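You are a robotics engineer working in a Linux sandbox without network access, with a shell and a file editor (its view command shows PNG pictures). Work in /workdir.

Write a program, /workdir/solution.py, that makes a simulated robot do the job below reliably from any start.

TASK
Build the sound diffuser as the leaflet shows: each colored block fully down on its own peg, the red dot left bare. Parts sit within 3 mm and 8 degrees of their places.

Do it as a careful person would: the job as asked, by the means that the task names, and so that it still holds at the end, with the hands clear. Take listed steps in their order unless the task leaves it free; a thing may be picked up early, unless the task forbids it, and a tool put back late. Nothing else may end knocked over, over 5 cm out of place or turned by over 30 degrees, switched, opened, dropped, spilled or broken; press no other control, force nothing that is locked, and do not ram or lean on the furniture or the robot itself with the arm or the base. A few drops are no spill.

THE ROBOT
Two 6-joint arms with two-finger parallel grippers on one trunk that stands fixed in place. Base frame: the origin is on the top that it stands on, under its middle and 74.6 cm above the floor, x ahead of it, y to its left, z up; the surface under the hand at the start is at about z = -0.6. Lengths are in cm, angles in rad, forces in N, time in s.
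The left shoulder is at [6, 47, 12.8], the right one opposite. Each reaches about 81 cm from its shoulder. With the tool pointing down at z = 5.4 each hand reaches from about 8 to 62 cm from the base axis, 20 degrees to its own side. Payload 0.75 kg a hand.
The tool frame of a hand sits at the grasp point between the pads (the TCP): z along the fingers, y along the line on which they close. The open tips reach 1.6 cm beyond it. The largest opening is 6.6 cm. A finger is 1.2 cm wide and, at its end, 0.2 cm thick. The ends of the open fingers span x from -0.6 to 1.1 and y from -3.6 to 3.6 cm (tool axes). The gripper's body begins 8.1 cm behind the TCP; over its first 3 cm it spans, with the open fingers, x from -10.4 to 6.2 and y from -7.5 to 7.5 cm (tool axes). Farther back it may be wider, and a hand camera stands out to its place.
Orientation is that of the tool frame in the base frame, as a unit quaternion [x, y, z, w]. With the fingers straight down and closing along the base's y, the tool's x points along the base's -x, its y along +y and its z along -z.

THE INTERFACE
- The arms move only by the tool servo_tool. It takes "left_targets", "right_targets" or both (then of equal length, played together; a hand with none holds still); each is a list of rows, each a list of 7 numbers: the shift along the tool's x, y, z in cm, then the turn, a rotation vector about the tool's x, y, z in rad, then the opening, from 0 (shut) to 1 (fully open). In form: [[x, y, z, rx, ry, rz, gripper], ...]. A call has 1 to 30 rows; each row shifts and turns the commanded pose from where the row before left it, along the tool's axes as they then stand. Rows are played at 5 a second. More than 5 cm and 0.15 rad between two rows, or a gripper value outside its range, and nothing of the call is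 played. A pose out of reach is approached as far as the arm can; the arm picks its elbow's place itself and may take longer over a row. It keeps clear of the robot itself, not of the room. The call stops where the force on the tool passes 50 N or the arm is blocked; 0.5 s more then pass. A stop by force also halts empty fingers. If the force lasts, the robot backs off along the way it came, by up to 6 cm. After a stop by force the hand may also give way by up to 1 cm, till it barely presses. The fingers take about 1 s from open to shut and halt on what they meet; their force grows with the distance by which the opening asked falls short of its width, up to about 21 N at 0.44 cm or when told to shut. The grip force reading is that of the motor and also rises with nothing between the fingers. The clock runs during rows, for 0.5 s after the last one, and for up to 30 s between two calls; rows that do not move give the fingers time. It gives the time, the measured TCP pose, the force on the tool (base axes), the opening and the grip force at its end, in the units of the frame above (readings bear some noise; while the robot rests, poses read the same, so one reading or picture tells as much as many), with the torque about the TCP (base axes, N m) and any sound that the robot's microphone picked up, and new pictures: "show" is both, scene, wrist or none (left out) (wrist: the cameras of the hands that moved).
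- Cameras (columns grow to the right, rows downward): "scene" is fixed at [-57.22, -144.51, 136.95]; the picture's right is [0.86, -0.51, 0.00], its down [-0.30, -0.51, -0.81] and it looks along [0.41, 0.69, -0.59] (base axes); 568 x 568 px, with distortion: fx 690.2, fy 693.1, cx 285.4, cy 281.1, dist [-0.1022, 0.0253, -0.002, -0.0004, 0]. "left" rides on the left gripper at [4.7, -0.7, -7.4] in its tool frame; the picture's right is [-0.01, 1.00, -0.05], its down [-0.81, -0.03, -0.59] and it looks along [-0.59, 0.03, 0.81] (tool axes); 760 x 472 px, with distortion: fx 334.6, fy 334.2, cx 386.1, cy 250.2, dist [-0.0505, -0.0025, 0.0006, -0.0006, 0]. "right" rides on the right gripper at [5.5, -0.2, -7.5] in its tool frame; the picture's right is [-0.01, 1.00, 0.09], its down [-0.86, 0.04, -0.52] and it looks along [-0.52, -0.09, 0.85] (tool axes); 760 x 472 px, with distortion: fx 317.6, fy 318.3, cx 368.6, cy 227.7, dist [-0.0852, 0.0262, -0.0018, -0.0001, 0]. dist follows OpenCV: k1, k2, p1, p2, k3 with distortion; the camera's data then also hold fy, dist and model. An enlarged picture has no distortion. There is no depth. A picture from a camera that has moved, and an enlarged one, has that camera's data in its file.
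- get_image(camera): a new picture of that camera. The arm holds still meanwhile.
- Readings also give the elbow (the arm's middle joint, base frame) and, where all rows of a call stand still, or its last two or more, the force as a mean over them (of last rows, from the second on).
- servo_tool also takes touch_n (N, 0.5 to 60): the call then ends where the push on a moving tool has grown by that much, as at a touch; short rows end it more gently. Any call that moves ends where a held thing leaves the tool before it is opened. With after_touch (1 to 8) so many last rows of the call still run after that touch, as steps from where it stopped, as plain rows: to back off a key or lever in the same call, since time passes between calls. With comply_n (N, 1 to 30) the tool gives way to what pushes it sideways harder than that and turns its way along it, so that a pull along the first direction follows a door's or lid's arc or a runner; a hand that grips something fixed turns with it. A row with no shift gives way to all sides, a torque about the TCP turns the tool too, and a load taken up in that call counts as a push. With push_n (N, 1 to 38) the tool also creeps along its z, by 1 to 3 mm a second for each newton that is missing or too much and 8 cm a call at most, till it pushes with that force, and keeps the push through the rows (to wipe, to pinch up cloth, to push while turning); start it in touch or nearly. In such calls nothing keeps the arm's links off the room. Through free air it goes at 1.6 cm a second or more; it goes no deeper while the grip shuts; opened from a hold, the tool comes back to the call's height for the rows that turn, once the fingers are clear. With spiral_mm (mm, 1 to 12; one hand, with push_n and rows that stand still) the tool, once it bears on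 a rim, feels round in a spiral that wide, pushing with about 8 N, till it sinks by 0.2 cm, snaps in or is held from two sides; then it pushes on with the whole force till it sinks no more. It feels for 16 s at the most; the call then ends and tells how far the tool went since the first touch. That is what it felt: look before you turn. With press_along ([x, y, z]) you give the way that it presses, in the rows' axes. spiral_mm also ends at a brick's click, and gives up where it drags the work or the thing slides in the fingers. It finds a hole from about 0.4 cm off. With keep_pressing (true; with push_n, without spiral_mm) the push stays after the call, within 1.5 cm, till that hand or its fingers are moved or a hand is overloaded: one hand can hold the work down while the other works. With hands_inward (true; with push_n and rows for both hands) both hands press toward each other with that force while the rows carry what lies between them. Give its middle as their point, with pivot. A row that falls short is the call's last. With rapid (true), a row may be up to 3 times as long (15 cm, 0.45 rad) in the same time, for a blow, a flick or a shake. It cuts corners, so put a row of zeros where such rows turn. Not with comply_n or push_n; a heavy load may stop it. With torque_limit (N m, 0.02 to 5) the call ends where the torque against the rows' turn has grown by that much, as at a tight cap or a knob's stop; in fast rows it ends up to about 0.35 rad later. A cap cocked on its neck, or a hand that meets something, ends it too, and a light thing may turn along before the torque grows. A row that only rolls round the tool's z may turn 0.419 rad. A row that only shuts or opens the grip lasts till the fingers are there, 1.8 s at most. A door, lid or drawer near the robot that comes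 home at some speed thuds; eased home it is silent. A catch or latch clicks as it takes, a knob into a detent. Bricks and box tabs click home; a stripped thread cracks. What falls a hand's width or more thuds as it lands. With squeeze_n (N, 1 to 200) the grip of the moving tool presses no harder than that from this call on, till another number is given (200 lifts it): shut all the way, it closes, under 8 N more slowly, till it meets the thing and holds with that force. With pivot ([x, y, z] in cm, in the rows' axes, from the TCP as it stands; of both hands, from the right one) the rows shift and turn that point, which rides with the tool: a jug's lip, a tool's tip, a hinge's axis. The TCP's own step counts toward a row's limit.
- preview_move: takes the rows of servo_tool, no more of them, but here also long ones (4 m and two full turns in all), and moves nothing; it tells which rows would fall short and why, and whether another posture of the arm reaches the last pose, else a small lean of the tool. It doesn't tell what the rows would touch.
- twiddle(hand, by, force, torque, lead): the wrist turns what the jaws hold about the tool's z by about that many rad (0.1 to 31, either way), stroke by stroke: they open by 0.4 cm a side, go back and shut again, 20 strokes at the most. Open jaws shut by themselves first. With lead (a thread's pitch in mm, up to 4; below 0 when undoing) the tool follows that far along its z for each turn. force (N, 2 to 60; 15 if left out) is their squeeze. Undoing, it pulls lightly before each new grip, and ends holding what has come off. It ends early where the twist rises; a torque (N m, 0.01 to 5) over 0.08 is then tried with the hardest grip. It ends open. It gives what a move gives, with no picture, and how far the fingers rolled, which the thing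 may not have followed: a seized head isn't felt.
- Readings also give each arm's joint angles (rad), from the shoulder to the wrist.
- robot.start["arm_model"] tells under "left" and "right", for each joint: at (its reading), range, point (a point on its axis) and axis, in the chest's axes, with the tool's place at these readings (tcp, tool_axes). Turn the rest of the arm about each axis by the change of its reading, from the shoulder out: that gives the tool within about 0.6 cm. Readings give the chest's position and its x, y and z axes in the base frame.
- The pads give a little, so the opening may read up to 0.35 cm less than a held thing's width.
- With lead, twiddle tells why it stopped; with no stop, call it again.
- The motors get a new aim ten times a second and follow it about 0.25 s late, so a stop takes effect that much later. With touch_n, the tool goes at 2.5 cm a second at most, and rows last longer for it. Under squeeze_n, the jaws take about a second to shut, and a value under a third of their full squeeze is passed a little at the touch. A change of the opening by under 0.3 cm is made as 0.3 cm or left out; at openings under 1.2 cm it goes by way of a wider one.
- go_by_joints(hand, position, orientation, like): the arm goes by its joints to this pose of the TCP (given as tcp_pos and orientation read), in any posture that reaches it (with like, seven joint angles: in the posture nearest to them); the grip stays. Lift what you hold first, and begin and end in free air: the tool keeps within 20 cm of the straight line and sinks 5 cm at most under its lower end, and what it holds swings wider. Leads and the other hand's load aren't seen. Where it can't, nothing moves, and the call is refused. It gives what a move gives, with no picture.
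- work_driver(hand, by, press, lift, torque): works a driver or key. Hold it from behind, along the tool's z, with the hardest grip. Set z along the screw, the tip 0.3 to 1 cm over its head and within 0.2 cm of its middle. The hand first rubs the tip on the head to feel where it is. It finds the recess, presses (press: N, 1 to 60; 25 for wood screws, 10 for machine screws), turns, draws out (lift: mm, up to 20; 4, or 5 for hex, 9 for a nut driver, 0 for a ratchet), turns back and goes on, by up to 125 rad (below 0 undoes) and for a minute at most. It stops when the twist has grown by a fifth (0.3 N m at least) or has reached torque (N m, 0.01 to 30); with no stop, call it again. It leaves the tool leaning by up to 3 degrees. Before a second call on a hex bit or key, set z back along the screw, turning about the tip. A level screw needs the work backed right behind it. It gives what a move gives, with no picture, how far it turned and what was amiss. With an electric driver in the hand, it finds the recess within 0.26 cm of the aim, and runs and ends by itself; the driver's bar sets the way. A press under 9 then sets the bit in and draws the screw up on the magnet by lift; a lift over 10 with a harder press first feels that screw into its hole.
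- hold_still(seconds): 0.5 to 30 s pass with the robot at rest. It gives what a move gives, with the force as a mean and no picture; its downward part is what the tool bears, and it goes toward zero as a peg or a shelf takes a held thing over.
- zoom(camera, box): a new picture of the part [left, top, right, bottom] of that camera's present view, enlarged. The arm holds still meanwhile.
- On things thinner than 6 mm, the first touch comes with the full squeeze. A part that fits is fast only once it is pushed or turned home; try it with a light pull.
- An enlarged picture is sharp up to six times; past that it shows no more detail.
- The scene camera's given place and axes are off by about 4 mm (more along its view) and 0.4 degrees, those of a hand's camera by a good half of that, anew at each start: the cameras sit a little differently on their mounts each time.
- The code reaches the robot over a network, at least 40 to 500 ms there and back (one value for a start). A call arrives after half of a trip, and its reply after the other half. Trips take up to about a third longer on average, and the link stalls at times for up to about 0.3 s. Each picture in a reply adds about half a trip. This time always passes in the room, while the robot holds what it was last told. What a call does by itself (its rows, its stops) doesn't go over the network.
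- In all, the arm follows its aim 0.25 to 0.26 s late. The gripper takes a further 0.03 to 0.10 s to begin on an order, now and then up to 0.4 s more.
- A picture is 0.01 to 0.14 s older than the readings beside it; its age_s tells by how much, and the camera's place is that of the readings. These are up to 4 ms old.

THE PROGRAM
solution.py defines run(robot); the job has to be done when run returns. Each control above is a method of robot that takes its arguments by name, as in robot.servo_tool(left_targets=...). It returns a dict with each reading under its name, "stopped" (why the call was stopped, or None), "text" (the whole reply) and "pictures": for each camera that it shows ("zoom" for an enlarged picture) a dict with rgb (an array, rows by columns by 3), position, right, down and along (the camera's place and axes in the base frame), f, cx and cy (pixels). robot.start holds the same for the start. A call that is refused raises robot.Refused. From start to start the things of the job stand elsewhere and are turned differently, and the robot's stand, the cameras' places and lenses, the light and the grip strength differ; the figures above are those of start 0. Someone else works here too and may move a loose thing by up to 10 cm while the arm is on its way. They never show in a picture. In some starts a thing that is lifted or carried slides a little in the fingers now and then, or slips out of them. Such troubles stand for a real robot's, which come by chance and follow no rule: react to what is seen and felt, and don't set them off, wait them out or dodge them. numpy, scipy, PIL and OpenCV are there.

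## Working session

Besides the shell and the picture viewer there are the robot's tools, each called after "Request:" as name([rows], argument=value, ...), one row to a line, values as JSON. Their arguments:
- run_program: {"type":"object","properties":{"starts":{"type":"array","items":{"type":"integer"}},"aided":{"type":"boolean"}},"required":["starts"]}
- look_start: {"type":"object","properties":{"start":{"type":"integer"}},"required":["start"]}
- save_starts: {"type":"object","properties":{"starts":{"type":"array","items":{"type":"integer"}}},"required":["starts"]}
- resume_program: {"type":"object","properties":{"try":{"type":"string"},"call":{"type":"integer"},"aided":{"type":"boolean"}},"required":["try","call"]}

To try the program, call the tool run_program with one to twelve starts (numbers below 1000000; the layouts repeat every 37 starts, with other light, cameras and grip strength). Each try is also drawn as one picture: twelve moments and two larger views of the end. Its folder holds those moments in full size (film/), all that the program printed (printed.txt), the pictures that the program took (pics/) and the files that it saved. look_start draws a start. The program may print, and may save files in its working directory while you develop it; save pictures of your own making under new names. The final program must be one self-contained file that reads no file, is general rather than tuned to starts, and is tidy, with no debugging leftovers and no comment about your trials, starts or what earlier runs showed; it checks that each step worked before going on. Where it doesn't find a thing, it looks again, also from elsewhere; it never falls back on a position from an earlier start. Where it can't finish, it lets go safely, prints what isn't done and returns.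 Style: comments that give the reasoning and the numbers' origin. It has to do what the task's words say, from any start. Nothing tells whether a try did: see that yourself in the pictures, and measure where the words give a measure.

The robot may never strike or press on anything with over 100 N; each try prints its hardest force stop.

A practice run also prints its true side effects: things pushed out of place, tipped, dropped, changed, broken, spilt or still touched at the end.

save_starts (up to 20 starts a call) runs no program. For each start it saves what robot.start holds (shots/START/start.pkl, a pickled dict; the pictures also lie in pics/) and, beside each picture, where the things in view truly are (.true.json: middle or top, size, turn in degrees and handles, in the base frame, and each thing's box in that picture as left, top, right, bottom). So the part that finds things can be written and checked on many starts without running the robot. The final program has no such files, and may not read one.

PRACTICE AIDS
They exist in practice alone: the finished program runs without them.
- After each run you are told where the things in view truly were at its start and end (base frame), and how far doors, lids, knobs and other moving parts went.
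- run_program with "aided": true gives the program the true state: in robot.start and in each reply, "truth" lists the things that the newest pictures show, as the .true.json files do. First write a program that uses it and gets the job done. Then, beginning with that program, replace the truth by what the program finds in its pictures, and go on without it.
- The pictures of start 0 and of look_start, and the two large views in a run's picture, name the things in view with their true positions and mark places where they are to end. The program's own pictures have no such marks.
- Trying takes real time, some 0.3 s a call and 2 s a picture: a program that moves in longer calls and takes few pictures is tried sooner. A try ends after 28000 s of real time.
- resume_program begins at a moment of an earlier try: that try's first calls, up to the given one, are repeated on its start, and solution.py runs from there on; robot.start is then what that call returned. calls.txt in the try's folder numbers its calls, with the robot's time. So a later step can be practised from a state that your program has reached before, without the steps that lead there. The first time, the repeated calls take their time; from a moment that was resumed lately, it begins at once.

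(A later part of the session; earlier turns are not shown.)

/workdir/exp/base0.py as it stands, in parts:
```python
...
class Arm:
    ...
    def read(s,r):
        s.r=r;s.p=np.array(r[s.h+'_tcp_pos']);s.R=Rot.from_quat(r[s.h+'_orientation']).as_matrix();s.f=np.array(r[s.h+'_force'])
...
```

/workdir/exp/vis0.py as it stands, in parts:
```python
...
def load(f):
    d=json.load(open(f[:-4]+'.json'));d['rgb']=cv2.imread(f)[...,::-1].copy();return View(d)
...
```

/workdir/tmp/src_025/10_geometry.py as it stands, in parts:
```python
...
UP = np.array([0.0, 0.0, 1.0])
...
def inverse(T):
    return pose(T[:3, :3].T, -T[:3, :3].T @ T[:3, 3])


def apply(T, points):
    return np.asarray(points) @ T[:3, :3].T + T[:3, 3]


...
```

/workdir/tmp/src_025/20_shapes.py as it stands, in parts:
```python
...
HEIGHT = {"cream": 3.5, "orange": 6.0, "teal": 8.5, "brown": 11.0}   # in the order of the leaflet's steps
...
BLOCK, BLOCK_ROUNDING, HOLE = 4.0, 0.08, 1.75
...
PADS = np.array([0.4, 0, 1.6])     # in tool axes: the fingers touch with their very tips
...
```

View /workdir/tmp/a.png

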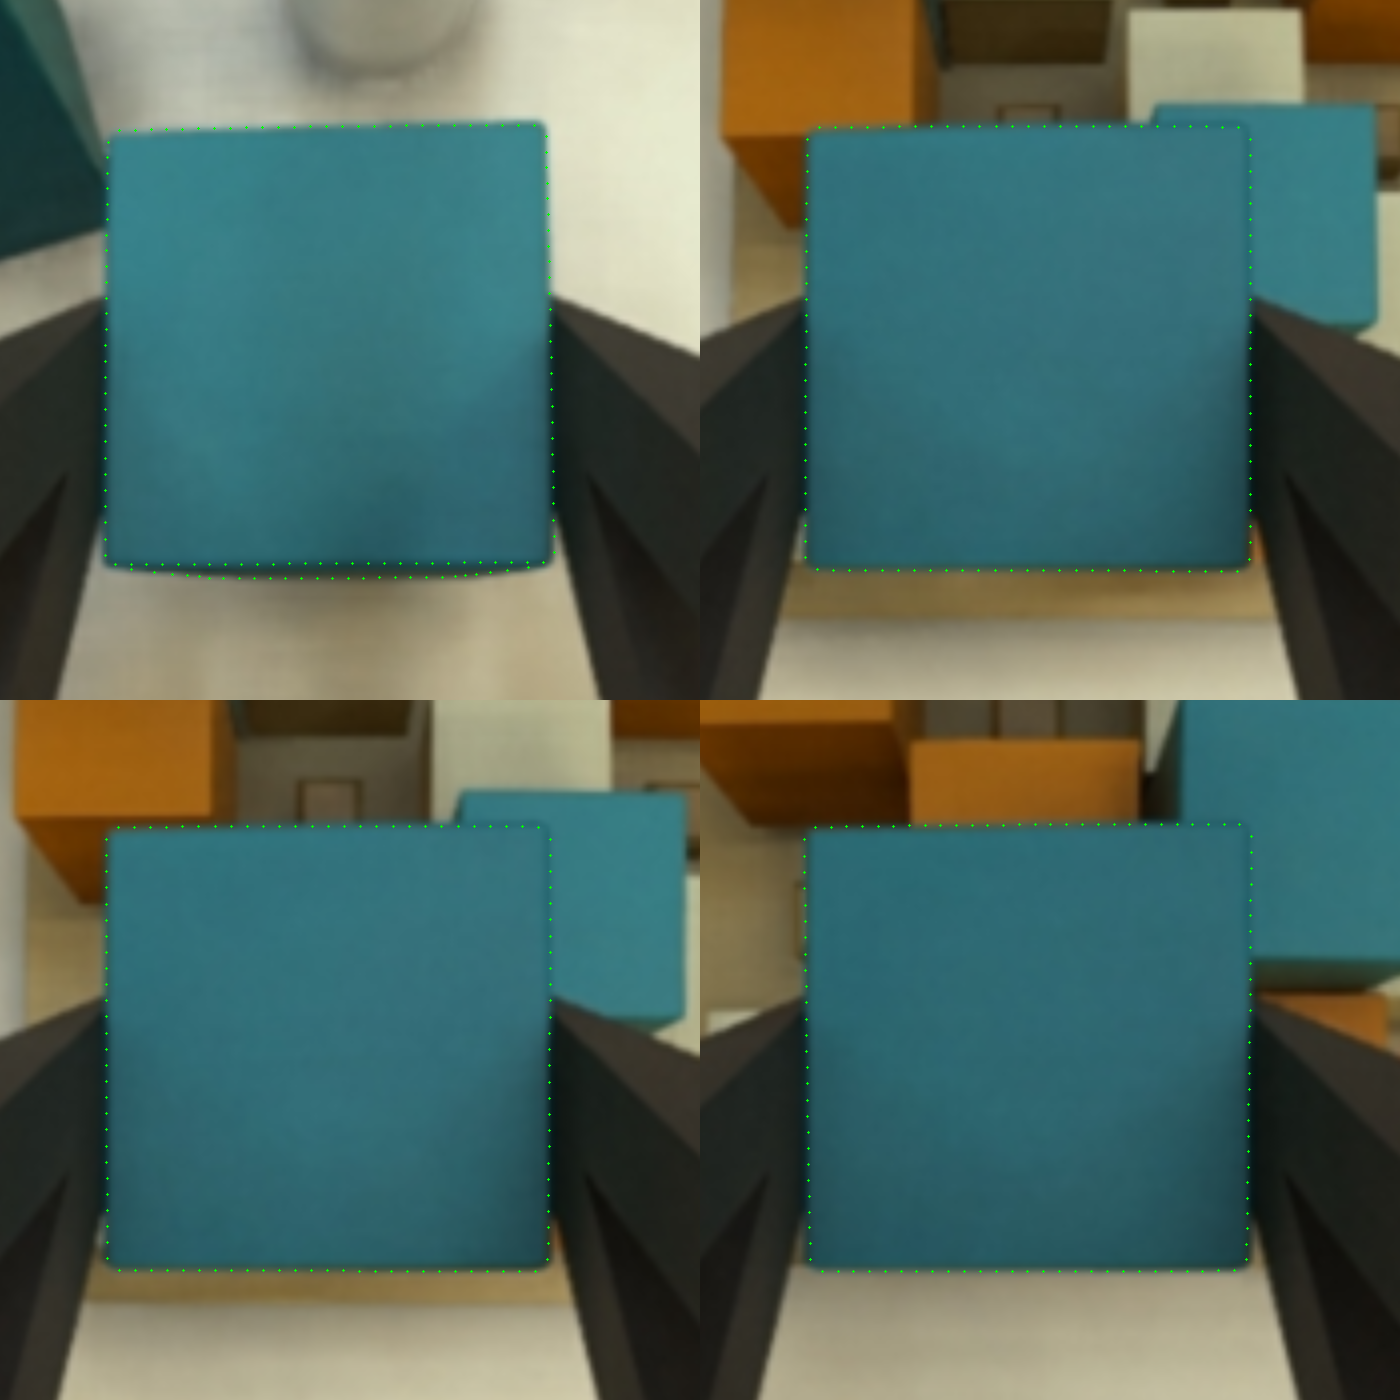

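```bash
cd /workdir && cat > tmp/h1.py <<'E'
exec(open('/workdir/exp/dev.py').read())
import os
rows=[]
for run in sorted(glob.glob('/workdir/runs/0*')):
    if not os.path.exists(run+'/more.pkl') or run.split('/')[-1][:3]<sys.argv[1]: continue
    try:
        F,T=pickle.load(open(run+'/more.pkl','rb'));R=pickle.load(open(run+'/rec.pkl','rb'))[0]
    except Exception as e: continue
    seq=[]
    for n,r in enumerate(R):
        if 'after' not in r or not T.get(n): continue
        h=[b for b in r['after'] if b[2]=='held']
        if not h:
            if seq: rows.append((run.split('/')[-1],seq));seq=[]
            continue
        k,B=h[0][:2];s=r['scale']
        P=r['after'][0][1];tp=[t for t in T[n] if 'panel' in t['name']]
        mid=apply(B,HEIGHT[k]*s/2*UP)
        c=[t for t in T[n] if k in t['name']]
        if not c: continue
        t=min(c,key=lambda t:norm(np.array(t['centre'])-mid))
        if norm(np.array(t['centre'])-mid)>2: continue
        H=r['hold'];H0=r['hold0']
        seq.append((n,k,apply(inverse(H),r['mount'][:3,3])[0]/(BLOCK*s/2),np.degrees(np.arctan2(H[0,2],-H[2,2])),np.degrees(np.arccos(B[2,2])),t['tilt'],np.degrees(np.arctan2(H0[0,2],-H0[2,2]))))
out=[]
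for run,seq in rows:
    l=seq[-1]
    if len(seq)>3: out.append((l[2],run,l[0],l[1],seq[0][6],seq[0][3],l[3],np.mean([x[4] for x in seq[-3:]]),np.mean([x[5] for x in seq[-3:]])))
out.sort()
A=np.array([(o[0],o[-1]-o[-2]) for o in out])
for a,b in zip([-9,-3,-2,-1.5,-1.1,-.5,0,.5,1.1,1.5],[-3,-2,-1.5,-1.1,-.5,0,.5,1.1,1.5,9]):
    m=(A[:,0]>a)&(A[:,0]<=b)
    if m.any(): print(a,b,m.sum(),A[m,1].mean().round(2),A[m,1].max().round(2))
for o in out:
    if o[0]>-1.15: print('%.2f %s %d %s grasp %.1f first %.1f last %.1f est %.1f true %.1f'%o)
E
python3 tmp/h1.py 011; sed -n '1,200p' src/30_view.py
```

```text
-9 -3 12 0.91 7.26
-3 -2 56 0.15 0.85
-2 -1.5 68 -0.09 0.53
-1.5 -1.1 71 -0.1 0.88
-1.1 -0.5 56 -0.01 1.28
-0.5 0 28 0.72 13.68
0 0.5 57 0.33 1.98
0.5 1.1 20 0.7 3.61
1.1 1.5 8 -0.03 0.69
1.5 9 14 0.64 8.19
-1.14 025_start1002 22 cream grasp 10.1 first 9.1 last 10.5 est 0.7 true 0.7
-1.14 015_start4 22 cream grasp 10.2 first 10.0 last 10.6 est 0.4 true 1.0
-1.12 025_start1002 158 brown grasp 10.1 first 10.2 last 10.2 est 0.3 true 0.0
-1.12 016_start3 231 brown grasp 10.0 first 10.0 last 9.9 est 0.4 true 0.0
-1.12 016_start3 88 orange grasp 10.1 first 9.8 last 10.2 est 0.3 true 0.0
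-1.04 016_start7 35 cream grasp 10.0 first 9.8 last 12.0 est 1.0 true 0.7
-1.01 025_start27 105 teal grasp 19.9 first 20.0 last 19.6 est 0.2 true 0.0
-0.94 016_start12 175 teal grasp 20.0 first 20.1 last 20.2 est 0.5 true 0.0
-0.88 015_start1 120 teal grasp 20.0 first 19.7 last 18.2 est 0.3 true 0.0
-0.88 018_start28 91 teal grasp 20.2 first 19.8 last 19.8 est 0.4 true 0.3
-0.88 018_start28 112 teal grasp 20.0 first 19.9 last 19.9 est 0.5 true 0.3
-0.87 018_start28 38 cream grasp 20.2 first 20.1 last 20.4 est 0.3 true 0.3
-0.86 016_start11 82 orange grasp 20.1 first 20.3 last 20.4 est 0.2 true 0.3
-0.85 018_start28 22 cream grasp 20.3 first 19.0 last 20.8 est 0.9 true 1.0
-0.84 013_start1 107 teal grasp 19.8 first 19.4 last 19.2 est 0.2 true 0.7
-0.83 025_start1002 117 teal grasp 20.0 first 19.9 last 16.6 est 0.4 true 0.7
-0.81 025_start1092 99 teal grasp 20.2 first 20.3 last 20.2 est 0.4 true 0.3
-0.81 025_start1092 57 orange grasp 20.1 first 20.1 last 20.3 est 0.3 true 1.0
-0.79 016_start10 164 teal grasp 20.0 first 19.4 last 19.5 est 0.1 true 0.0
-0.77 016_start10 114 orange grasp 19.8 first 20.1 last 19.8 est 0.3 true 0.0
-0.75 016_start7 80 orange grasp 20.1 first 20.3 last 20.2 est 0.3 true 0.0
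-0.74 025_start1052 93 teal grasp 20.2 first 20.2 last 20.6 est 0.3 true 0.0
-0.74 025_start1052 45 cream grasp 20.1 first 20.5 last 20.1 est 0.4 true 0.3
-0.73 015_start4 108 teal grasp 20.1 first 20.0 last 20.1 est 0.2 true 0.0
-0.73 016_start3 100 orange grasp 20.0 first 20.1 last 20.3 est 0.2 true 0.0
-0.73 025_start1092 135 teal grasp 19.9 first 20.2 last 20.9 est 0.2 true 0.7
-0.72 015_start4 59 orange grasp 20.1 first 20.2 last 20.2 est 0.4 true 0.3
-0.72 015_start4 92 teal grasp 19.8 first 19.7 last 19.6 est 0.3 true 0.0
-0.71 016_start10 42 cream grasp 20.1 first 20.6 last 20.1 est 0.3 true 0.3
-0.71 013_start6 79 orange grasp 20.1 first 20.3 last 20.4 est 0.6 true 0.7
-0.71 025_start1062 108 teal grasp 20.4 first 20.6 last 20.7 est 0.2 true 0.7
-0.69 016_start10 123 orange grasp 20.1 first 20.0 last 20.2 est 0.4 true 0.7
-0.69 013_start6 95 teal grasp 20.3 first 20.4 last 20.4 est 0.3 true 0.0
-0.68 015_start6 52 cream grasp 20.3 first 21.0 last 20.3 est 0.3 true 0.0
-0.68 025_start1062 172 brown grasp 20.2 first 20.2 last 20.6 est 0.3 true 0.0
-0.67 018_start32 78 orange grasp 19.9 first 19.9 last 20.1 est 0.2 true 0.7
-0.67 015_start1 29 cream grasp 19.9 first 21.3 last 21.4 est 0.5 true 0.7
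-0.66 025_start22 70 orange grasp 20.1 first 20.0 last 19.9 est 0.1 true 0.0
-0.64 018_start35 45 cream grasp 20.2 first 21.3 last 20.0 est 0.5 true 0.7
-0.62 015_start6 88 orange grasp 20.0 first 19.9 last 20.7 est 0.4 true 1.7
-0.61 025_start1052 22 cream grasp 20.1 first 20.3 last 19.9 est 0.4 true 0.0
-0.61 025_start1092 122 teal grasp 20.4 first 20.4 last 20.6 est 0.2 true 0.0
-0.61 025_start1052 70 orange grasp 20.1 first 19.7 last 19.5 est 0.4 true 0.3
-0.59 025_start1092 87 orange grasp 20.0 first 20.0 last 20.5 est 0.2 true 0.7
-0.58 013_start18 37 cream grasp 20.3 first 20.5 last 20.0 est 0.5 true 0.0
-0.57 016_start10 173 brown grasp 20.1 first 20.0 last 20.0 est 0.4 true 0.7
-0.57 025_start1092 38 cream grasp 20.5 first 21.0 last 20.5 est 0.3 true 0.0
-0.57 015_start18 114 teal grasp 19.9 first 19.9 last 20.0 est 0.2 true 0.3
-0.57 015_start18 39 cream grasp 20.0 first 19.8 last 19.8 est 0.3 true 0.3
-0.55 025_start36 77 orange grasp 20.1 first 19.6 last 19.8 est 0.3 true 0.0
-0.54 025_start1002 98 orange grasp 20.0 first 20.1 last 20.0 est 0.3 true 0.3
-0.54 018_start24 61 orange grasp 19.9 first 20.0 last 19.9 est 0.1 true 0.0
-0.54 016_start2 98 orange grasp 20.1 first 20.4 last 21.1 est 0.3 true 0.3
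-0.54 018_start35 82 orange grasp 20.3 first 20.2 last 20.4 est 0.2 true 0.0
-0.54 025_start36 101 teal grasp 20.0 first 19.9 last 19.8 est 0.3 true 0.0
-0.54 025_start1092 48 cream grasp 20.1 first 20.7 last 20.5 est 0.3 true 0.7
-0.54 018_start31 41 cream grasp 20.1 first 21.2 last 20.4 est 0.3 true 0.7
-0.53 025_start22 80 orange grasp 20.3 first 19.7 last 20.0 est 0.3 true 0.3
-0.52 025_start36 68 orange grasp 19.9 first 19.8 last 19.1 est 0.2 true 0.0
-0.52 013_start1 28 cream grasp 20.1 first 20.9 last 23.0 est 0.7 true 0.7
-0.51 025_start1079 189 brown grasp 19.8 first 19.3 last 19.5 est 0.3 true 0.0
-0.49 018_start31 86 orange grasp 19.7 first 19.3 last 19.9 est 0.2 true 0.0
-0.48 025_start36 38 cream grasp 20.0 first 20.4 last 20.1 est 0.3 true 0.7
-0.47 018_start36 119 orange grasp 20.2 first 19.8 last 20.2 est 0.3 true 0.7
-0.47 015_start4 49 cream grasp 20.2 first 19.9 last 20.2 est 0.3 true 0.0
-0.46 016_start2 29 cream grasp 20.2 first 19.3 last 20.5 est 0.7 true 0.7
-0.46 015_start4 67 orange grasp 20.1 first 20.3 last 20.2 est 0.3 true 0.0
-0.45 016_start3 129 teal grasp 20.1 first 20.1 last 19.9 est 0.3 true 0.3
-0.45 025_start1079 59 cream grasp 20.0 first 18.8 last 19.9 est 0.3 true 0.3
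-0.44 025_start36 150 brown grasp 20.1 first 19.8 last 19.8 est 0.3 true 0.7
-0.44 016_start3 164 teal grasp 20.2 first 20.3 last 20.2 est 0.2 true 0.0
-0.43 018_start26 216 brown grasp 20.0 first 19.6 last 19.4 est 0.5 true 0.0
-0.43 016_start7 72 orange grasp 20.0 first 20.0 last 20.0 est 0.3 true 0.0
-0.41 018_start36 64 cream grasp 19.9 first 20.1 last 19.9 est 0.2 true 0.0
-0.38 016_start12 139 teal grasp 20.2 first 20.1 last 20.3 est 0.4 true 0.0
-0.38 016_start12 104 orange grasp 20.2 first 20.0 last 20.2 est 0.3 true 0.0
-0.36 016_start2 64 cream grasp 20.1 first 20.0 last 22.2 est 0.7 true 0.3
-0.36 015_start4 100 teal grasp 20.0 first 20.2 last 20.3 est 0.3 true 0.7
-0.36 025_start1002 126 teal grasp 20.4 first 20.2 last 20.3 est 0.3 true 0.3
-0.36 013_start4 46 cream grasp 9.9 first 9.9 last 22.3 est 0.6 true 14.3
-0.18 018_start26 180 teal grasp 30.2 first 29.7 last 27.3 est 0.2 true 0.3
-0.17 025_start27 95 orange grasp 29.7 first 28.9 last 28.6 est 0.3 true 1.0
-0.17 025_start1062 98 teal grasp 30.2 first 29.4 last 26.7 est 0.3 true 1.0
-0.11 018_start28 80 orange grasp 29.9 first 29.4 last 28.1 est 0.4 true 2.0
-0.10 018_start28 153 brown grasp 29.5 first 28.9 last 29.0 est 0.4 true 1.0
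-0.05 015_start6 138 brown grasp 29.7 first 29.9 last 27.5 est 0.1 true 1.0
-0.05 016_start12 183 brown grasp 30.2 first 30.1 last 29.5 est 0.5 true 1.3
-0.05 018_start31 75 orange grasp 30.0 first 29.3 last 28.5 est 0.4 true 1.3
-0.03 025_start1062 86 orange grasp 30.3 first 29.0 last 28.2 est 0.4 true 2.0
0.01 016_start11 92 orange grasp 29.9 first 30.3 last 30.0 est 0.8 true 1.3
0.01 016_start3 178 teal grasp 30.0 first 30.1 last 30.4 est 40.4 true 40.3
0.01 016_start3 70 cream grasp 29.9 first 28.4 last 30.3 est 0.5 true 0.7
0.01 025_start27 130 teal grasp 30.4 first 29.3 last 29.1 est 0.3 true 1.0
0.04 018_start28 100 teal grasp 30.2 first 29.5 last 29.5 est 0.3 true 0.7
0.04 018_start28 30 cream grasp 30.1 first 30.2 last 29.9 est 0.3 true 0.0
0.05 025_start1062 162 teal grasp 30.0 first 28.7 last 29.4 est 0.4 true 1.0
0.08 025_start22 189 brown grasp 30.1 first 29.0 last 27.0 est 0.5 true 2.0
0.08 015_start6 120 teal grasp 29.9 first 29.7 last 29.9 est 0.2 true 0.0
0.10 025_start1052 111 teal grasp 30.1 first 29.2 last 29.2 est 0.2 true 0.7
0.11 018_start32 137 teal grasp 30.0 first 28.8 last 26.5 est 0.2 true 1.7
0.16 025_start1052 158 brown grasp 30.1 first 28.9 last 29.1 est 0.4 true 1.7
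0.17 013_start1 129 brown grasp 30.1 first 30.0 last 29.4 est 0.3 true 0.0
0.17 016_start10 182 brown grasp 30.1 first 29.8 last 30.1 est 0.4 true 0.3
0.17 015_start18 105 teal grasp 29.8 first 29.9 last 30.2 est 0.4 true 0.7
0.19 018_start32 65 orange grasp 30.1 first 30.1 last 29.0 est 0.2 true 1.0
0.20 016_start11 113 orange grasp 35.1 first 34.8 last 33.0 est 0.9 true 0.7
0.21 015_start1 137 brown grasp 29.7 first 29.6 last 29.5 est 0.2 true 0.0
0.21 025_start22 91 orange grasp 30.1 first 29.5 last 30.4 est 0.4 true 0.7
0.22 015_start18 141 brown grasp 30.1 first 30.4 last 31.0 est 0.3 true 1.0
0.22 025_start1052 143 brown grasp 30.1 first 29.2 last 29.1 est 0.3 true 1.0
0.23 018_start35 62 orange grasp 30.1 first 29.5 last 29.5 est 0.3 true 0.3
0.23 018_start35 103 teal grasp 29.9 first 29.3 last 29.3 est 0.3 true 0.7
0.23 025_start22 60 orange grasp 29.9 first 30.0 last 30.1 est 0.4 true 0.7
0.23 013_start6 36 cream grasp 30.2 first 31.4 last 30.3 est 0.6 true 1.7
0.24 018_start32 148 brown grasp 30.2 first 29.1 last 28.5 est 0.2 true 1.7
0.25 016_start7 89 orange grasp 30.0 first 29.9 last 29.7 est 0.2 true 0.0
0.25 018_start24 69 orange grasp 30.0 first 29.8 last 29.9 est 0.3 true 0.0
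0.27 025_start1079 84 orange grasp 30.0 first 29.1 last 29.4 est 0.4 true 0.3
0.27 018_start32 89 orange grasp 29.8 first 28.7 last 29.2 est 0.3 true 1.0
0.27 025_start22 112 teal grasp 29.9 first 30.1 last 30.4 est 0.2 true 0.3
0.28 018_start35 92 teal grasp 29.9 first 29.1 last 29.3 est 0.2 true 0.7
0.29 018_start31 119 teal grasp 30.1 first 29.1 last 29.6 est 0.3 true 1.0
0.30 016_start10 190 brown grasp 29.8 first 29.8 last 30.2 est 0.3 true 0.3
0.30 018_start32 48 cream grasp 29.9 first 30.9 last 30.2 est 0.2 true 0.7
0.30 018_start26 204 brown grasp 29.8 first 29.5 last 27.4 est 0.6 true 1.7
0.30 018_start24 146 brown grasp 30.4 first 30.4 last 30.4 est 0.3 true 0.3
0.30 015_start6 79 orange grasp 30.0 first 30.2 last 31.0 est 0.1 true 0.0
0.31 018_start32 105 teal grasp 35.1 first 34.1 last 30.4 est 0.3 true 0.7
0.32 025_start22 101 teal grasp 30.3 first 30.0 last 30.5 est 0.3 true 0.0
0.33 018_start24 158 brown grasp 30.2 first 29.9 last 30.2 est 0.3 true 0.7
0.33 015_start18 87 orange grasp 30.0 first 30.2 last 30.3 est 0.4 true 1.0
0.36 025_start36 114 teal grasp 30.2 first 29.8 last 29.7 est 0.3 true 0.0
0.36 018_start26 87 orange grasp 30.1 first 29.7 last 29.0 est 0.3 true 1.0
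0.37 025_start1052 29 cream grasp 30.2 first 30.7 last 31.0 est 0.8 true 0.7
0.40 025_start22 38 cream grasp 30.0 first 30.4 last 30.9 est 0.4 true 0.3
0.41 016_start11 42 cream grasp 34.7 first 34.8 last 34.8 est 0.2 true 0.0
0.42 016_start3 155 teal grasp 34.6 first 34.7 last 34.8 est 0.4 true 0.0
0.42 015_start1 87 orange grasp 29.9 first 30.0 last 30.6 est 0.7 true 2.7
0.43 025_start1079 136 teal grasp 30.0 first 29.6 last 30.0 est 0.3 true 0.0
0.43 016_start7 42 cream grasp 29.7 first 28.5 last 30.9 est 1.0 true 1.0
0.44 025_start1002 58 cream grasp 30.3 first 30.5 last 30.3 est 0.3 true 0.3
0.45 015_start4 84 orange grasp 30.1 first 30.1 last 30.4 est 0.3 true 0.7
0.46 018_start26 167 teal grasp 30.1 first 29.6 last 30.0 est 0.3 true 0.0
0.47 016_start12 162 teal grasp 35.0 first 34.8 last 34.9 est 0.3 true 0.0
0.48 016_start3 61 cream grasp 30.0 first 28.9 last 32.0 est 1.3 true 2.0
0.49 025_start1062 146 teal grasp 35.1 first 33.3 last 33.4 est 0.3 true 1.7
0.50 025_start1062 130 teal grasp 40.8 first 40.8 last 33.9 est 0.4 true 4.0
0.50 016_start3 189 teal grasp 35.0 first 35.2 last 36.7 est 0.3 true 1.3
0.66 013_start1 78 orange grasp 29.9 first 30.0 last 34.5 est 0.6 true 3.3
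0.66 016_start3 120 orange grasp 34.8 first 34.7 last 34.9 est 0.2 true 0.3
0.66 025_start1079 174 brown grasp 30.2 first 28.8 last 33.4 est 0.5 true 1.7
0.67 025_start27 182 brown grasp 40.2 first 39.5 last 38.8 est 0.4 true 2.0
0.68 016_start2 52 cream grasp 34.8 first 35.0 last 33.8 est 0.5 true 3.0
0.69 016_start7 155 brown grasp 35.3 first 34.8 last 34.6 est 0.4 true 0.0
0.73 016_start12 78 cream grasp 34.7 first 35.9 last 34.2 est 0.5 true 1.0
0.74 025_start27 144 teal grasp 39.9 first 38.7 last 38.5 est 0.3 true 1.0
0.75 016_start7 121 teal grasp 34.5 first 35.9 last 34.3 est 0.2 true 0.3
0.77 016_start3 202 brown grasp 35.1 first 35.1 last 34.7 est 0.2 true 0.3
0.95 025_start1092 172 brown grasp 40.1 first 39.3 last 39.2 est 0.3 true 0.0
0.96 013_start4 108 cream grasp 39.8 first 38.9 last 37.6 est 2.7 true 1.3
0.96 015_start4 37 cream grasp 40.1 first 39.4 last 39.3 est 0.4 true 1.0
0.98 016_start10 156 teal grasp 40.5 first 40.3 last 39.9 est 0.4 true 1.0
1.02 025_start1002 29 cream grasp 39.8 first 40.2 last 39.0 est 0.4 true 0.7
1.02 018_start28 46 cream grasp 40.1 first 40.1 last 41.4 est 0.7 true 1.0
1.03 018_start32 175 brown grasp 39.9 first 39.8 last 39.7 est 0.3 true 0.7
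1.06 018_start35 72 orange grasp 40.3 first 40.0 last 40.0 est 0.4 true 0.0
1.12 018_start24 40 cream grasp 40.0 first 40.1 last 39.9 est 0.5 true 0.3
1.12 025_start1052 37 cream grasp 39.7 first 39.5 last 39.7 est 0.2 true 0.0
1.14 018_start32 160 brown grasp 40.2 first 39.9 last 40.4 est 0.3 true 0.0
1.22 016_start12 200 brown grasp 39.9 first 39.2 last 39.6 est 0.6 true 1.0
1.29 025_start1062 219 brown grasp 40.4 first 36.6 last 42.1 est 0.3 true 1.0
1.30 016_start7 167 brown grasp 50.1 first 49.9 last 46.2 est 0.3 true 0.0
1.35 025_start36 162 brown grasp 39.9 first 40.1 last 39.9 est 0.2 true 0.0
1.35 018_start31 149 brown grasp 40.4 first 40.0 last 40.4 est 0.1 true 0.0
1.54 016_start7 140 brown grasp 49.8 first 49.8 last 50.0 est 0.3 true 0.0
1.74 015_start4 135 brown grasp 50.0 first 50.0 last 49.6 est 0.4 true 0.3
1.76 018_start31 163 brown grasp 49.9 first 49.8 last 49.3 est 0.3 true 0.3
1.79 016_start11 176 brown grasp 50.0 first 50.0 last 50.1 est 0.3 true 0.3
1.84 018_start31 139 teal grasp 50.1 first 49.9 last 50.5 est 0.2 true 0.0
1.89 016_start10 106 orange grasp 50.3 first 50.2 last 49.6 est 0.1 true 0.0
1.91 025_start22 137 teal grasp 49.8 first 49.6 last 49.8 est 0.2 true 0.0
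2.01 016_start7 131 teal grasp 50.0 first 49.9 last 51.6 est 0.2 true 0.0
2.14 018_start26 149 orange grasp 50.2 first 50.1 last 47.5 est 0.1 true 0.0
2.50 025_start1002 73 cream grasp 50.0 first 49.8 last 57.1 est 0.2 true 1.0
2.56 016_start10 35 cream grasp 49.7 first 49.6 last 59.3 est 0.9 true 2.3
2.60 025_start1002 193 brown grasp 50.0 first 49.9 last 49.6 est 0.5 true 0.3
2.76 016_start11 135 teal grasp 65.2 first 65.2 last 64.6 est 0.2 true 0.0
5.84 016_start10 55 cream grasp 96.0 first 97.8 last 112.8 est 95.1 true 103.3
# ---------------------------------------------------------------- pictures

class View:
    """One picture of a hand's camera, with what is believed about the pose it was taken from."""

    def __init__(self, picture, reading, opening, eye):
        self.reading, self.opening, self.eye, self.tool = reading, opening, eye, eye.true_pose(reading)
        self.focal = np.array([picture["f"], picture.get("fy", picture["f"])])
        self.centre = np.array([picture["cx"], picture["cy"]])
        self.lens = np.array(picture.get("dist", np.zeros(5)))
        # The lens polynomial folds over far off the axis; it is used only as far as it keeps rising.
        r = np.linspace(0, 3, 301)
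        bent = r * (1 + self.lens[0] * r ** 2 + self.lens[1] * r ** 4)
        rising = np.cumprod(np.gradient(bent, r) > 0.15) > 0
        self.radii, self.bent_radii = r[rising], bent[rising]
        self.image = cv2.GaussianBlur(np.asarray(picture["rgb"], np.float32), (0, 0), 0.7)
        self.size = np.array(self.image.shape[1::-1])
        self._map_edges()

    @property
    def camera(self):
        return self.tool @ self.eye.mount

    def project(self, points, camera=None):
        q = apply(inverse(self.camera if camera is None else camera), points)
        x, y = np.moveaxis(q[..., :2] / np.maximum(q[..., 2:], 0.05), -1, 0)
        k1, k2, p1, p2 = self.lens[:4]
        r2 = np.minimum(x * x + y * y, self.radii[-1] ** 2)
        gain = 1 + k1 * r2 + k2 * r2 * r2 + np.clip(2 * (p1 * y + p2 * x), -0.05, 0.05)
        return np.stack([x * gain + p2 * r2, y * gain + p1 * r2], -1) * self.focal + self.centre

    def rays(self, pixels):
        bent = (np.asarray(pixels) - self.centre) / self.focal
        flat = unit(bent) * np.interp(norm(bent, axis=-1, keepdims=True), self.bent_radii, self.radii)
        return unit(np.concatenate([flat, np.ones_like(flat[..., :1])], -1)) @ self.camera[:3, :3].T

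    def at_height(self, pixels, z):
        rays, origin = self.rays(pixels), self.camera[:3, 3]
        return origin + rays * ((z - origin[2]) / np.minimum(rays[..., 2], -0.02))[..., None]

    def index(self, pixels):
        """Row and column indices; pixels outside the picture land on its rim, which counts as blind."""
        pixels = np.clip(np.round(pixels), 0, self.size - 1).astype(int)
        return pixels[..., 1], pixels[..., 0]

    def _map_edges(self):
        """Thin colour edges, and for twelve directions the distance to the nearest edge running that way."""
        image = cv2.GaussianBlur(self.image, (0, 0), 0.8)
        gx, gy = cv2.Sobel(image, -1, 1, 0), cv2.Sobel(image, -1, 0, 1)
        xx, yy, xy = (gx * gx).sum(2), (gy * gy).sum(2), (gx * gy).sum(2)
        across = np.arctan2(2 * xy, xx - yy) / 2
        strength = 500 * np.sqrt(xx + yy) / (image.mean(2) + 60)
        floor = max(45, 2.5 * np.median(strength))   # most pixels are plain, so the median is the grain
        self.edges = cv2.Canny((strength * np.cos(across)).astype(np.int16),
                               (strength * np.sin(across)).astype(np.int16), floor, 2 * floor, L2gradient=True) > 0
        self.edge_angles = (across + np.pi / 2).astype(np.float16)
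        self.distances = np.empty((12, *self.edges.shape), np.uint8)      # in fifths of a pixel
        for k in range(12):
            others = np.ones(self.edges.shape, np.uint8)
            others[self.edges] = abs(wrap(self.edge_angles[self.edges] - k * np.pi / 12, np.pi)) > 0.3
            self.distances[k] = np.minimum(5.2 * cv2.distanceTransform(others, cv2.DIST_L2, 3), 255)

    def edge_match(self, pixels, tangents, spread):
        """Near 1 where an edge runs along the tangent within `spread` pixels, else near 0."""
        k = np.round(np.arctan2(tangents[..., 1], tangents[..., 0]) * 12 / np.pi).astype(int) % 12
        inside = ((pixels > 0) & (pixels < self.size - 1)).all(-1)
        return inside * np.exp(-0.5 * (self.distances[(k, *self.index(pixels))] / 5 / spread) ** 2)

    def nearest_edges(self, pixels, tangents, reach):
        """Sub-pixel offset of the likeliest edge across each tangent (NaN for none), and the normals."""
        normals = tangents[:, ::-1] * (-1, 1)
        if not len(pixels):
            return np.zeros(0), normals
        steps = np.arange(-reach - 1, reach + 1.1, 0.5)
        lines = pixels[:, None] + steps[:, None] * normals[:, None]
        profile = np.mean([cv2.remap(self.image, (lines + along * tangents[:, None]).astype(np.float32), None,
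                                     cv2.INTER_CUBIC, borderMode=cv2.BORDER_REPLICATE)
                           for along in (-2.4, -0.8, 0.8, 2.4)], axis=0)
        slope = norm(profile[:, 2:] - profile[:, :-2], axis=2)
        before, peak, after, steps = slope[:, :-2], slope[:, 1:-1], slope[:, 2:], steps[2:-2]
        # Ripples beside a strong edge come from the camera's sharpening and are no edges.
        floor = np.maximum(2.5, 0.2 * slope.max(1, keepdims=True))
        merit = ((peak > before) & (peak >= after) & (peak > floor)) * np.sqrt(peak) * np.exp(-2 * (steps / reach) ** 2)
        best = np.arange(len(pixels)), merit.argmax(1)
        offset = steps[best[1]] + 0.25 * (before - after)[best] / np.minimum((before - 2 * peak + after)[best], -1e-6)
        return np.where(merit[best] > 0, offset, np.nan), normals

    def prepare(self):
        """Mark what the fingers hide, and sort the pixels into generous, overlapping colour classes."""
        rows, columns = np.indices(self.edges.shape)
        rim = np.hypot(columns - self.centre[0], rows - self.centre[1]) > 0.97 * self.bent_radii[-1] * self.focal[0]
        rim[[0, -1]] = rim[:, [0, -1]] = True
        fingers = np.zeros(self.edges.shape, np.uint8)
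        for way in (-1, 1):
            corners = np.vstack([(2.9, way * (self.opening / 2 + 2.5), -4.6), finger_outline(self.opening, way)])
            ring = self.project(np.linspace(corners[:-1], corners[1:], 8, axis=1).reshape(-1, 3), self.eye.mount)
            beyond = [6 * ring[-1] - 5 * ring[-8], self.centre + (3000 * way, 3000), 3 * ring[0] - 2 * ring[15]]
            cv2.fillPoly(fingers, [np.vstack([ring, beyond]).astype(np.int32)], 1)
        self.rim, self.blind = grown(rim, 4), grown(rim | fingers, 4)
        self.classes = colour_classes(cv2.GaussianBlur(self.image, (0, 0), 1.0) / self.eye.white)

    def misses(self, points, at):
        """Which points, at those indices, lie outside the picture or behind a finger. Those between the jaws show."""
        beside = abs((points - self.tool[:3, 3]) @ self.tool[:3, 1]) > self.opening / 2 + 0.35
        return self.rim[at] | self.blind[at] & beside

    def silhouette(self, bodies, scale):
        mask = np.zeros(self.edges.shape, np.uint8)
        for body in bodies:
            points = apply(body.T, body.shape.sample(np.ceil(body.shape.lengths).astype(int))[0] * scale)
            points = np.vstack([points, apply(body.T, (body.shape.boxes[0, 0] + CORNERS * body.shape.boxes[0, 1]) * scale)])
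            points = points[(points - self.camera[:3, 3]) @ self.camera[:3, 2] > 1]
            if len(points):
                cv2.fillConvexPoly(mask, cv2.convexHull(np.round(self.project(points)).astype(np.int32)), 1)
        return mask > 0

    def expected(self, bodies, scale):
        """For each pixel, how far off the nearest of the bodies is, and its colour's number (else the table's)."""
        depths, colours = np.full(self.edges.shape, np.inf), np.full(self.edges.shape, COLOURS.index("pale"))
        for body in bodies:
            at, (T, half) = np.nonzero(self.silhouette([body], scale)), body.box(scale)
            rays = self.rays(np.c_[at[1], at[0]]) @ T[:3, :3] + 1e-9
            enter = ((-np.sign(rays) * half - apply(inverse(T), self.camera[:3, 3])) / rays).max(1)
            colours[at] = np.where(enter < depths[at], body.shape.spot_colours[0], colours[at])
            depths[at] = np.minimum(enter, depths[at])
        return depths, colours


def grown(mask, pixels):
    disc = cv2.getStructuringElement(cv2.MORPH_ELLIPSE, (2 * pixels + 1,) * 2)
    return cv2.dilate(mask.astype(np.uint8), disc) > 0


def blobs(mask, least):
    """The pixels (column, row) of each patch of the mask with at least that area, the largest first."""
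    _, labels, stats, _ = cv2.connectedComponentsWithStats(grown(~grown(~mask, 2), 2).astype(np.uint8))
    order = [i for i in np.argsort(-stats[:, 4]) if i and stats[i, 4] >= least]
    return [np.argwhere(labels == i)[:, ::-1] for i in order]


def colour_classes(relative):
    """Masks in the order of COLOURS, from colours divided by the table's, which cancels the light's tint.

    The bounds are in log ratios and lie just outside the clusters that the things' pixels form. They lean
    on red against green, which changes least with hue and light. Cream can't be told from the table by colour.
    """
    r, g, b = np.moveaxis(np.log(relative + 0.04), -1, 0)
    reddish, yellowish, light = r - g, g - b, np.maximum(r, g)
    warm = reddish + yellowish
    return np.array([
        (yellowish > -0.15) & (yellowish < 0.45) & (abs(reddish) < 0.22) & (light > -0.9),
        (reddish > 0.26 - 0.22 * np.minimum(light, 0)) & (yellowish > 0.05) & (light > -1.2),
        reddish < -0.25,
        (reddish > 0.13) & (reddish < 0.65) & (light < np.minimum(0.25 - 1.4 * reddish, -0.12)) & (yellowish > -0.06),
        (reddish > 0.01) & (reddish < 0.4) & (warm > 0.07) & (light > -0.8),
        (reddish > 0.6) & (yellowish < 3 * (reddish - 0.55)) & (light > -0.6),
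        (abs(reddish) < 0.15) & (abs(yellowish) < 0.22) & (light > -1.0),
        warm > 0.2])


def camera_pose(picture):
    axes = Rotation.from_matrix(np.c_[picture["right"], picture["down"], picture["along"]])
    return pose(axes.as_matrix(), picture["position"])


class Eye:
    """A hand's camera: how it sits on the tool, and how the tool's true pose differs from its reading.

    A Kalman filter learns that difference from the pictures. Most of it is an offset in each joint.
    The last six states hold what is left at the present posture; they fade as the arm moves on.
    """

    # Spreads in cm and rad: joint offsets, offsets fixed in the base and in the tool, and the local rest.
    LOCAL = np.array([0.07] * 3 + [0.0025] * 3)
    SPREAD = np.r_[0.012, 0.005, 0.007, 0.04, 0.025, 0.05, [0.18] * 3, [0.003] * 3, [0.07] * 3, [0.004] * 3, LOCAL]
    PLAY = np.array([0.025] * 3 + [0.001] * 3)    # from one picture to the next

    def __init__(self, drive, picture):
        self.drive = drive
        self.mount = self.given_mount = inverse(drive.reading) @ camera_pose(picture)
        self.white, self.posture = None, drive.linkage.joints(drive.reading)
        self.offsets = np.zeros(6)                # the joint offsets about which the model is linear
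        self.forget()

    def forget(self):
        self.state, self.covariance = np.zeros(24), np.diag(self.SPREAD ** 2)

    def view(self):
        drive = self.drive
        picture = drive.robot.get_image(camera=drive.side)["pictures"][drive.side]
        return View(picture, camera_pose(picture) @ inverse(self.given_mount), drive.width, self)

    def set_up(self, views):
        """Correct the mount by the outline of the hand's own fingers, and take the table's colour as white."""
        lines = np.array([np.linspace(outline[i], outline[i + 1], 14)[1:-1] for i in (0, 2, 3)
                          for outline in (finger_outline(views[0].opening, way) for way in (-1, 1))])
        points, runs = lines.reshape(-1, 3), np.gradient(lines, axis=1).reshape(-1, 3)
        given, lens = self.mount, views[0]
        spread = np.array([0.2, 0.2, 0.25, 0.004, 0.004, 0.008])   # the mounts' stated error
        tangents = unit(lens.project(points + 0.01 * runs, given) - lens.project(points, given))
```

```bash
cd /workdir && cat > tmp/h2.py <<'E'
exec(open('/workdir/exp/dev.py').read())
import os
ev=[];first=[]
for run in sorted(glob.glob('/workdir/runs/0*')):
    if not os.path.exists(run+'/rec.pkl') or run.split('/')[-1][:3]<sys.argv[1]: continue
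    R=pickle.load(open(run+'/rec.pkl','rb'))[0];prev=False
    for n,r in enumerate(R):
        if 'after' not in r: continue
        h=[b for b in r['after'] if b[2]=='held']
        if h:
            k,B=h[0][:2];s=r['scale'];H=r['hold'];H0=r['hold0'];top=HEIGHT[k]*s*UP
            x=apply(inverse(H),r['mount'][:3,3])[0]/(BLOCK*s/2);L=lambda H:np.degrees(np.arctan2(H[0,2],-H[2,2]))
            dp=apply(inverse(H),PADS)-apply(inverse(H0),PADS);dt=(apply(H,top)-apply(H0,top))@H0[:3,:3]
            (ev if prev else first).append((run.split('/')[-1],n,k,x,L(H)-L(H0),dp[0],dp[2],dt[0],dt[2],B[2,3]))
        prev=bool(h)
for name,E in(('first',first),('later',ev)):
    A=np.array([e[3:] for e in E])
    for lab,m in(('side',abs(A[:,0])>1.25),('top',abs(A[:,0])<1)):
        print(name,lab,m.sum(),'pct 50/90/97 of |dlean|,|dtopx|,|dtopz|',np.percentile(abs(A[m][:,[1,4,5]]),(50,90,97),axis=0).T.round(3).tolist())
    for e in E:
        if abs(e[3])>1.25 and (abs(e[4])>1.8 or abs(e[6])>.2): print('  %s %d %s x %.1f dlean %.1f pads %.2f %.2f top %.2f %.2f z %.1f'%e)
E
python3 tmp/h2.py 015
```

```text
first side 226 pct 50/90/97 of |dlean|,|dtopx|,|dtopz| [[0.193, 0.557, 1.047], [0.023, 0.058, 0.084], [0.03, 0.078, 0.125]]
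first top 169 pct 50/90/97 of |dlean|,|dtopx|,|dtopz| [[0.253, 1.106, 1.412], [0.023, 0.061, 0.093], [0.023, 0.06, 0.093]]
  018_start24 94 teal x -1.3 dlean 0.6 pads -0.01 0.80 top -0.00 -0.80 z 0.2
  018_start31 168 brown x -1.5 dlean -0.1 pads -0.06 1.04 top 0.06 -1.04 z 0.2
later side 1004 pct 50/90/97 of |dlean|,|dtopx|,|dtopz| [[0.051, 0.405, 0.77], [0.003, 0.023, 0.054], [0.004, 0.022, 0.05]]
later top 864 pct 50/90/97 of |dlean|,|dtopx|,|dtopz| [[0.102, 0.561, 1.38], [0.001, 0.009, 0.024], [0.003, 0.017, 0.043]]
  015_start1 53 orange x -1.6 dlean 1.0 pads 0.00 0.22 top -0.03 -0.23 z 1.8
  015_start6 57 orange x -1.5 dlean 0.0 pads -0.03 0.28 top 0.03 -0.28 z 5.6
  015_start6 146 brown x -2.3 dlean 1.8 pads 0.01 -0.00 top -0.08 0.01 z 1.8
  016_start10 28 cream x -1.3 dlean -0.6 pads -0.35 -0.32 top 0.37 0.33 z 3.5
  016_start10 32 cream x 2.6 dlean 43.9 pads -0.50 0.48 top -0.59 -0.77 z 3.5
  016_start10 53 cream x 5.8 dlean 16.4 pads 0.84 0.49 top -1.04 -0.91 z 3.8
  016_start11 201 brown x -2.5 dlean 0.5 pads 0.03 -0.27 top -0.06 0.27 z 2.2
  016_start12 43 cream x -1.6 dlean 1.6 pads -0.01 0.27 top -0.02 -0.28 z 3.9
  016_start2 82 orange x -4.7 dlean 5.0 pads 0.43 -0.16 top -0.63 0.10 z 6.3
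  016_start7 104 teal x -1.3 dlean -0.7 pads 0.01 0.25 top 0.01 -0.25 z 9.5
  016_start7 127 teal x 2.0 dlean 1.7 pads 0.05 0.61 top -0.07 -0.62 z 12.3
  016_start7 162 brown x 1.3 dlean -3.6 pads 0.06 0.01 top 0.08 -0.02 z 14.9
  018_start24 106 teal x -1.4 dlean 0.4 pads 0.01 1.07 top -0.02 -1.07 z 8.4
  018_start26 145 orange x 2.1 dlean -2.6 pads 0.11 -0.01 top -0.01 0.01 z 8.9
  018_start31 134 teal x 1.8 dlean 0.5 pads 0.01 0.26 top -0.03 -0.26 z 11.3
  018_start31 169 brown x -1.4 dlean 1.2 pads -0.02 0.27 top 0.02 -0.27 z 13.9
  025_start1002 69 cream x 2.5 dlean 7.1 pads 0.07 0.68 top -0.08 -0.69 z 5.5
  025_start1002 193 brown x 2.6 dlean -0.1 pads -0.04 0.22 top 0.04 -0.22 z 2.2
  025_start1062 68 orange x -1.6 dlean 0.3 pads 0.01 0.60 top -0.02 -0.60 z 8.0
  025_start22 118 teal x -1.3 dlean 0.3 pads -0.03 0.60 top 0.03 -0.60 z 11.5
```

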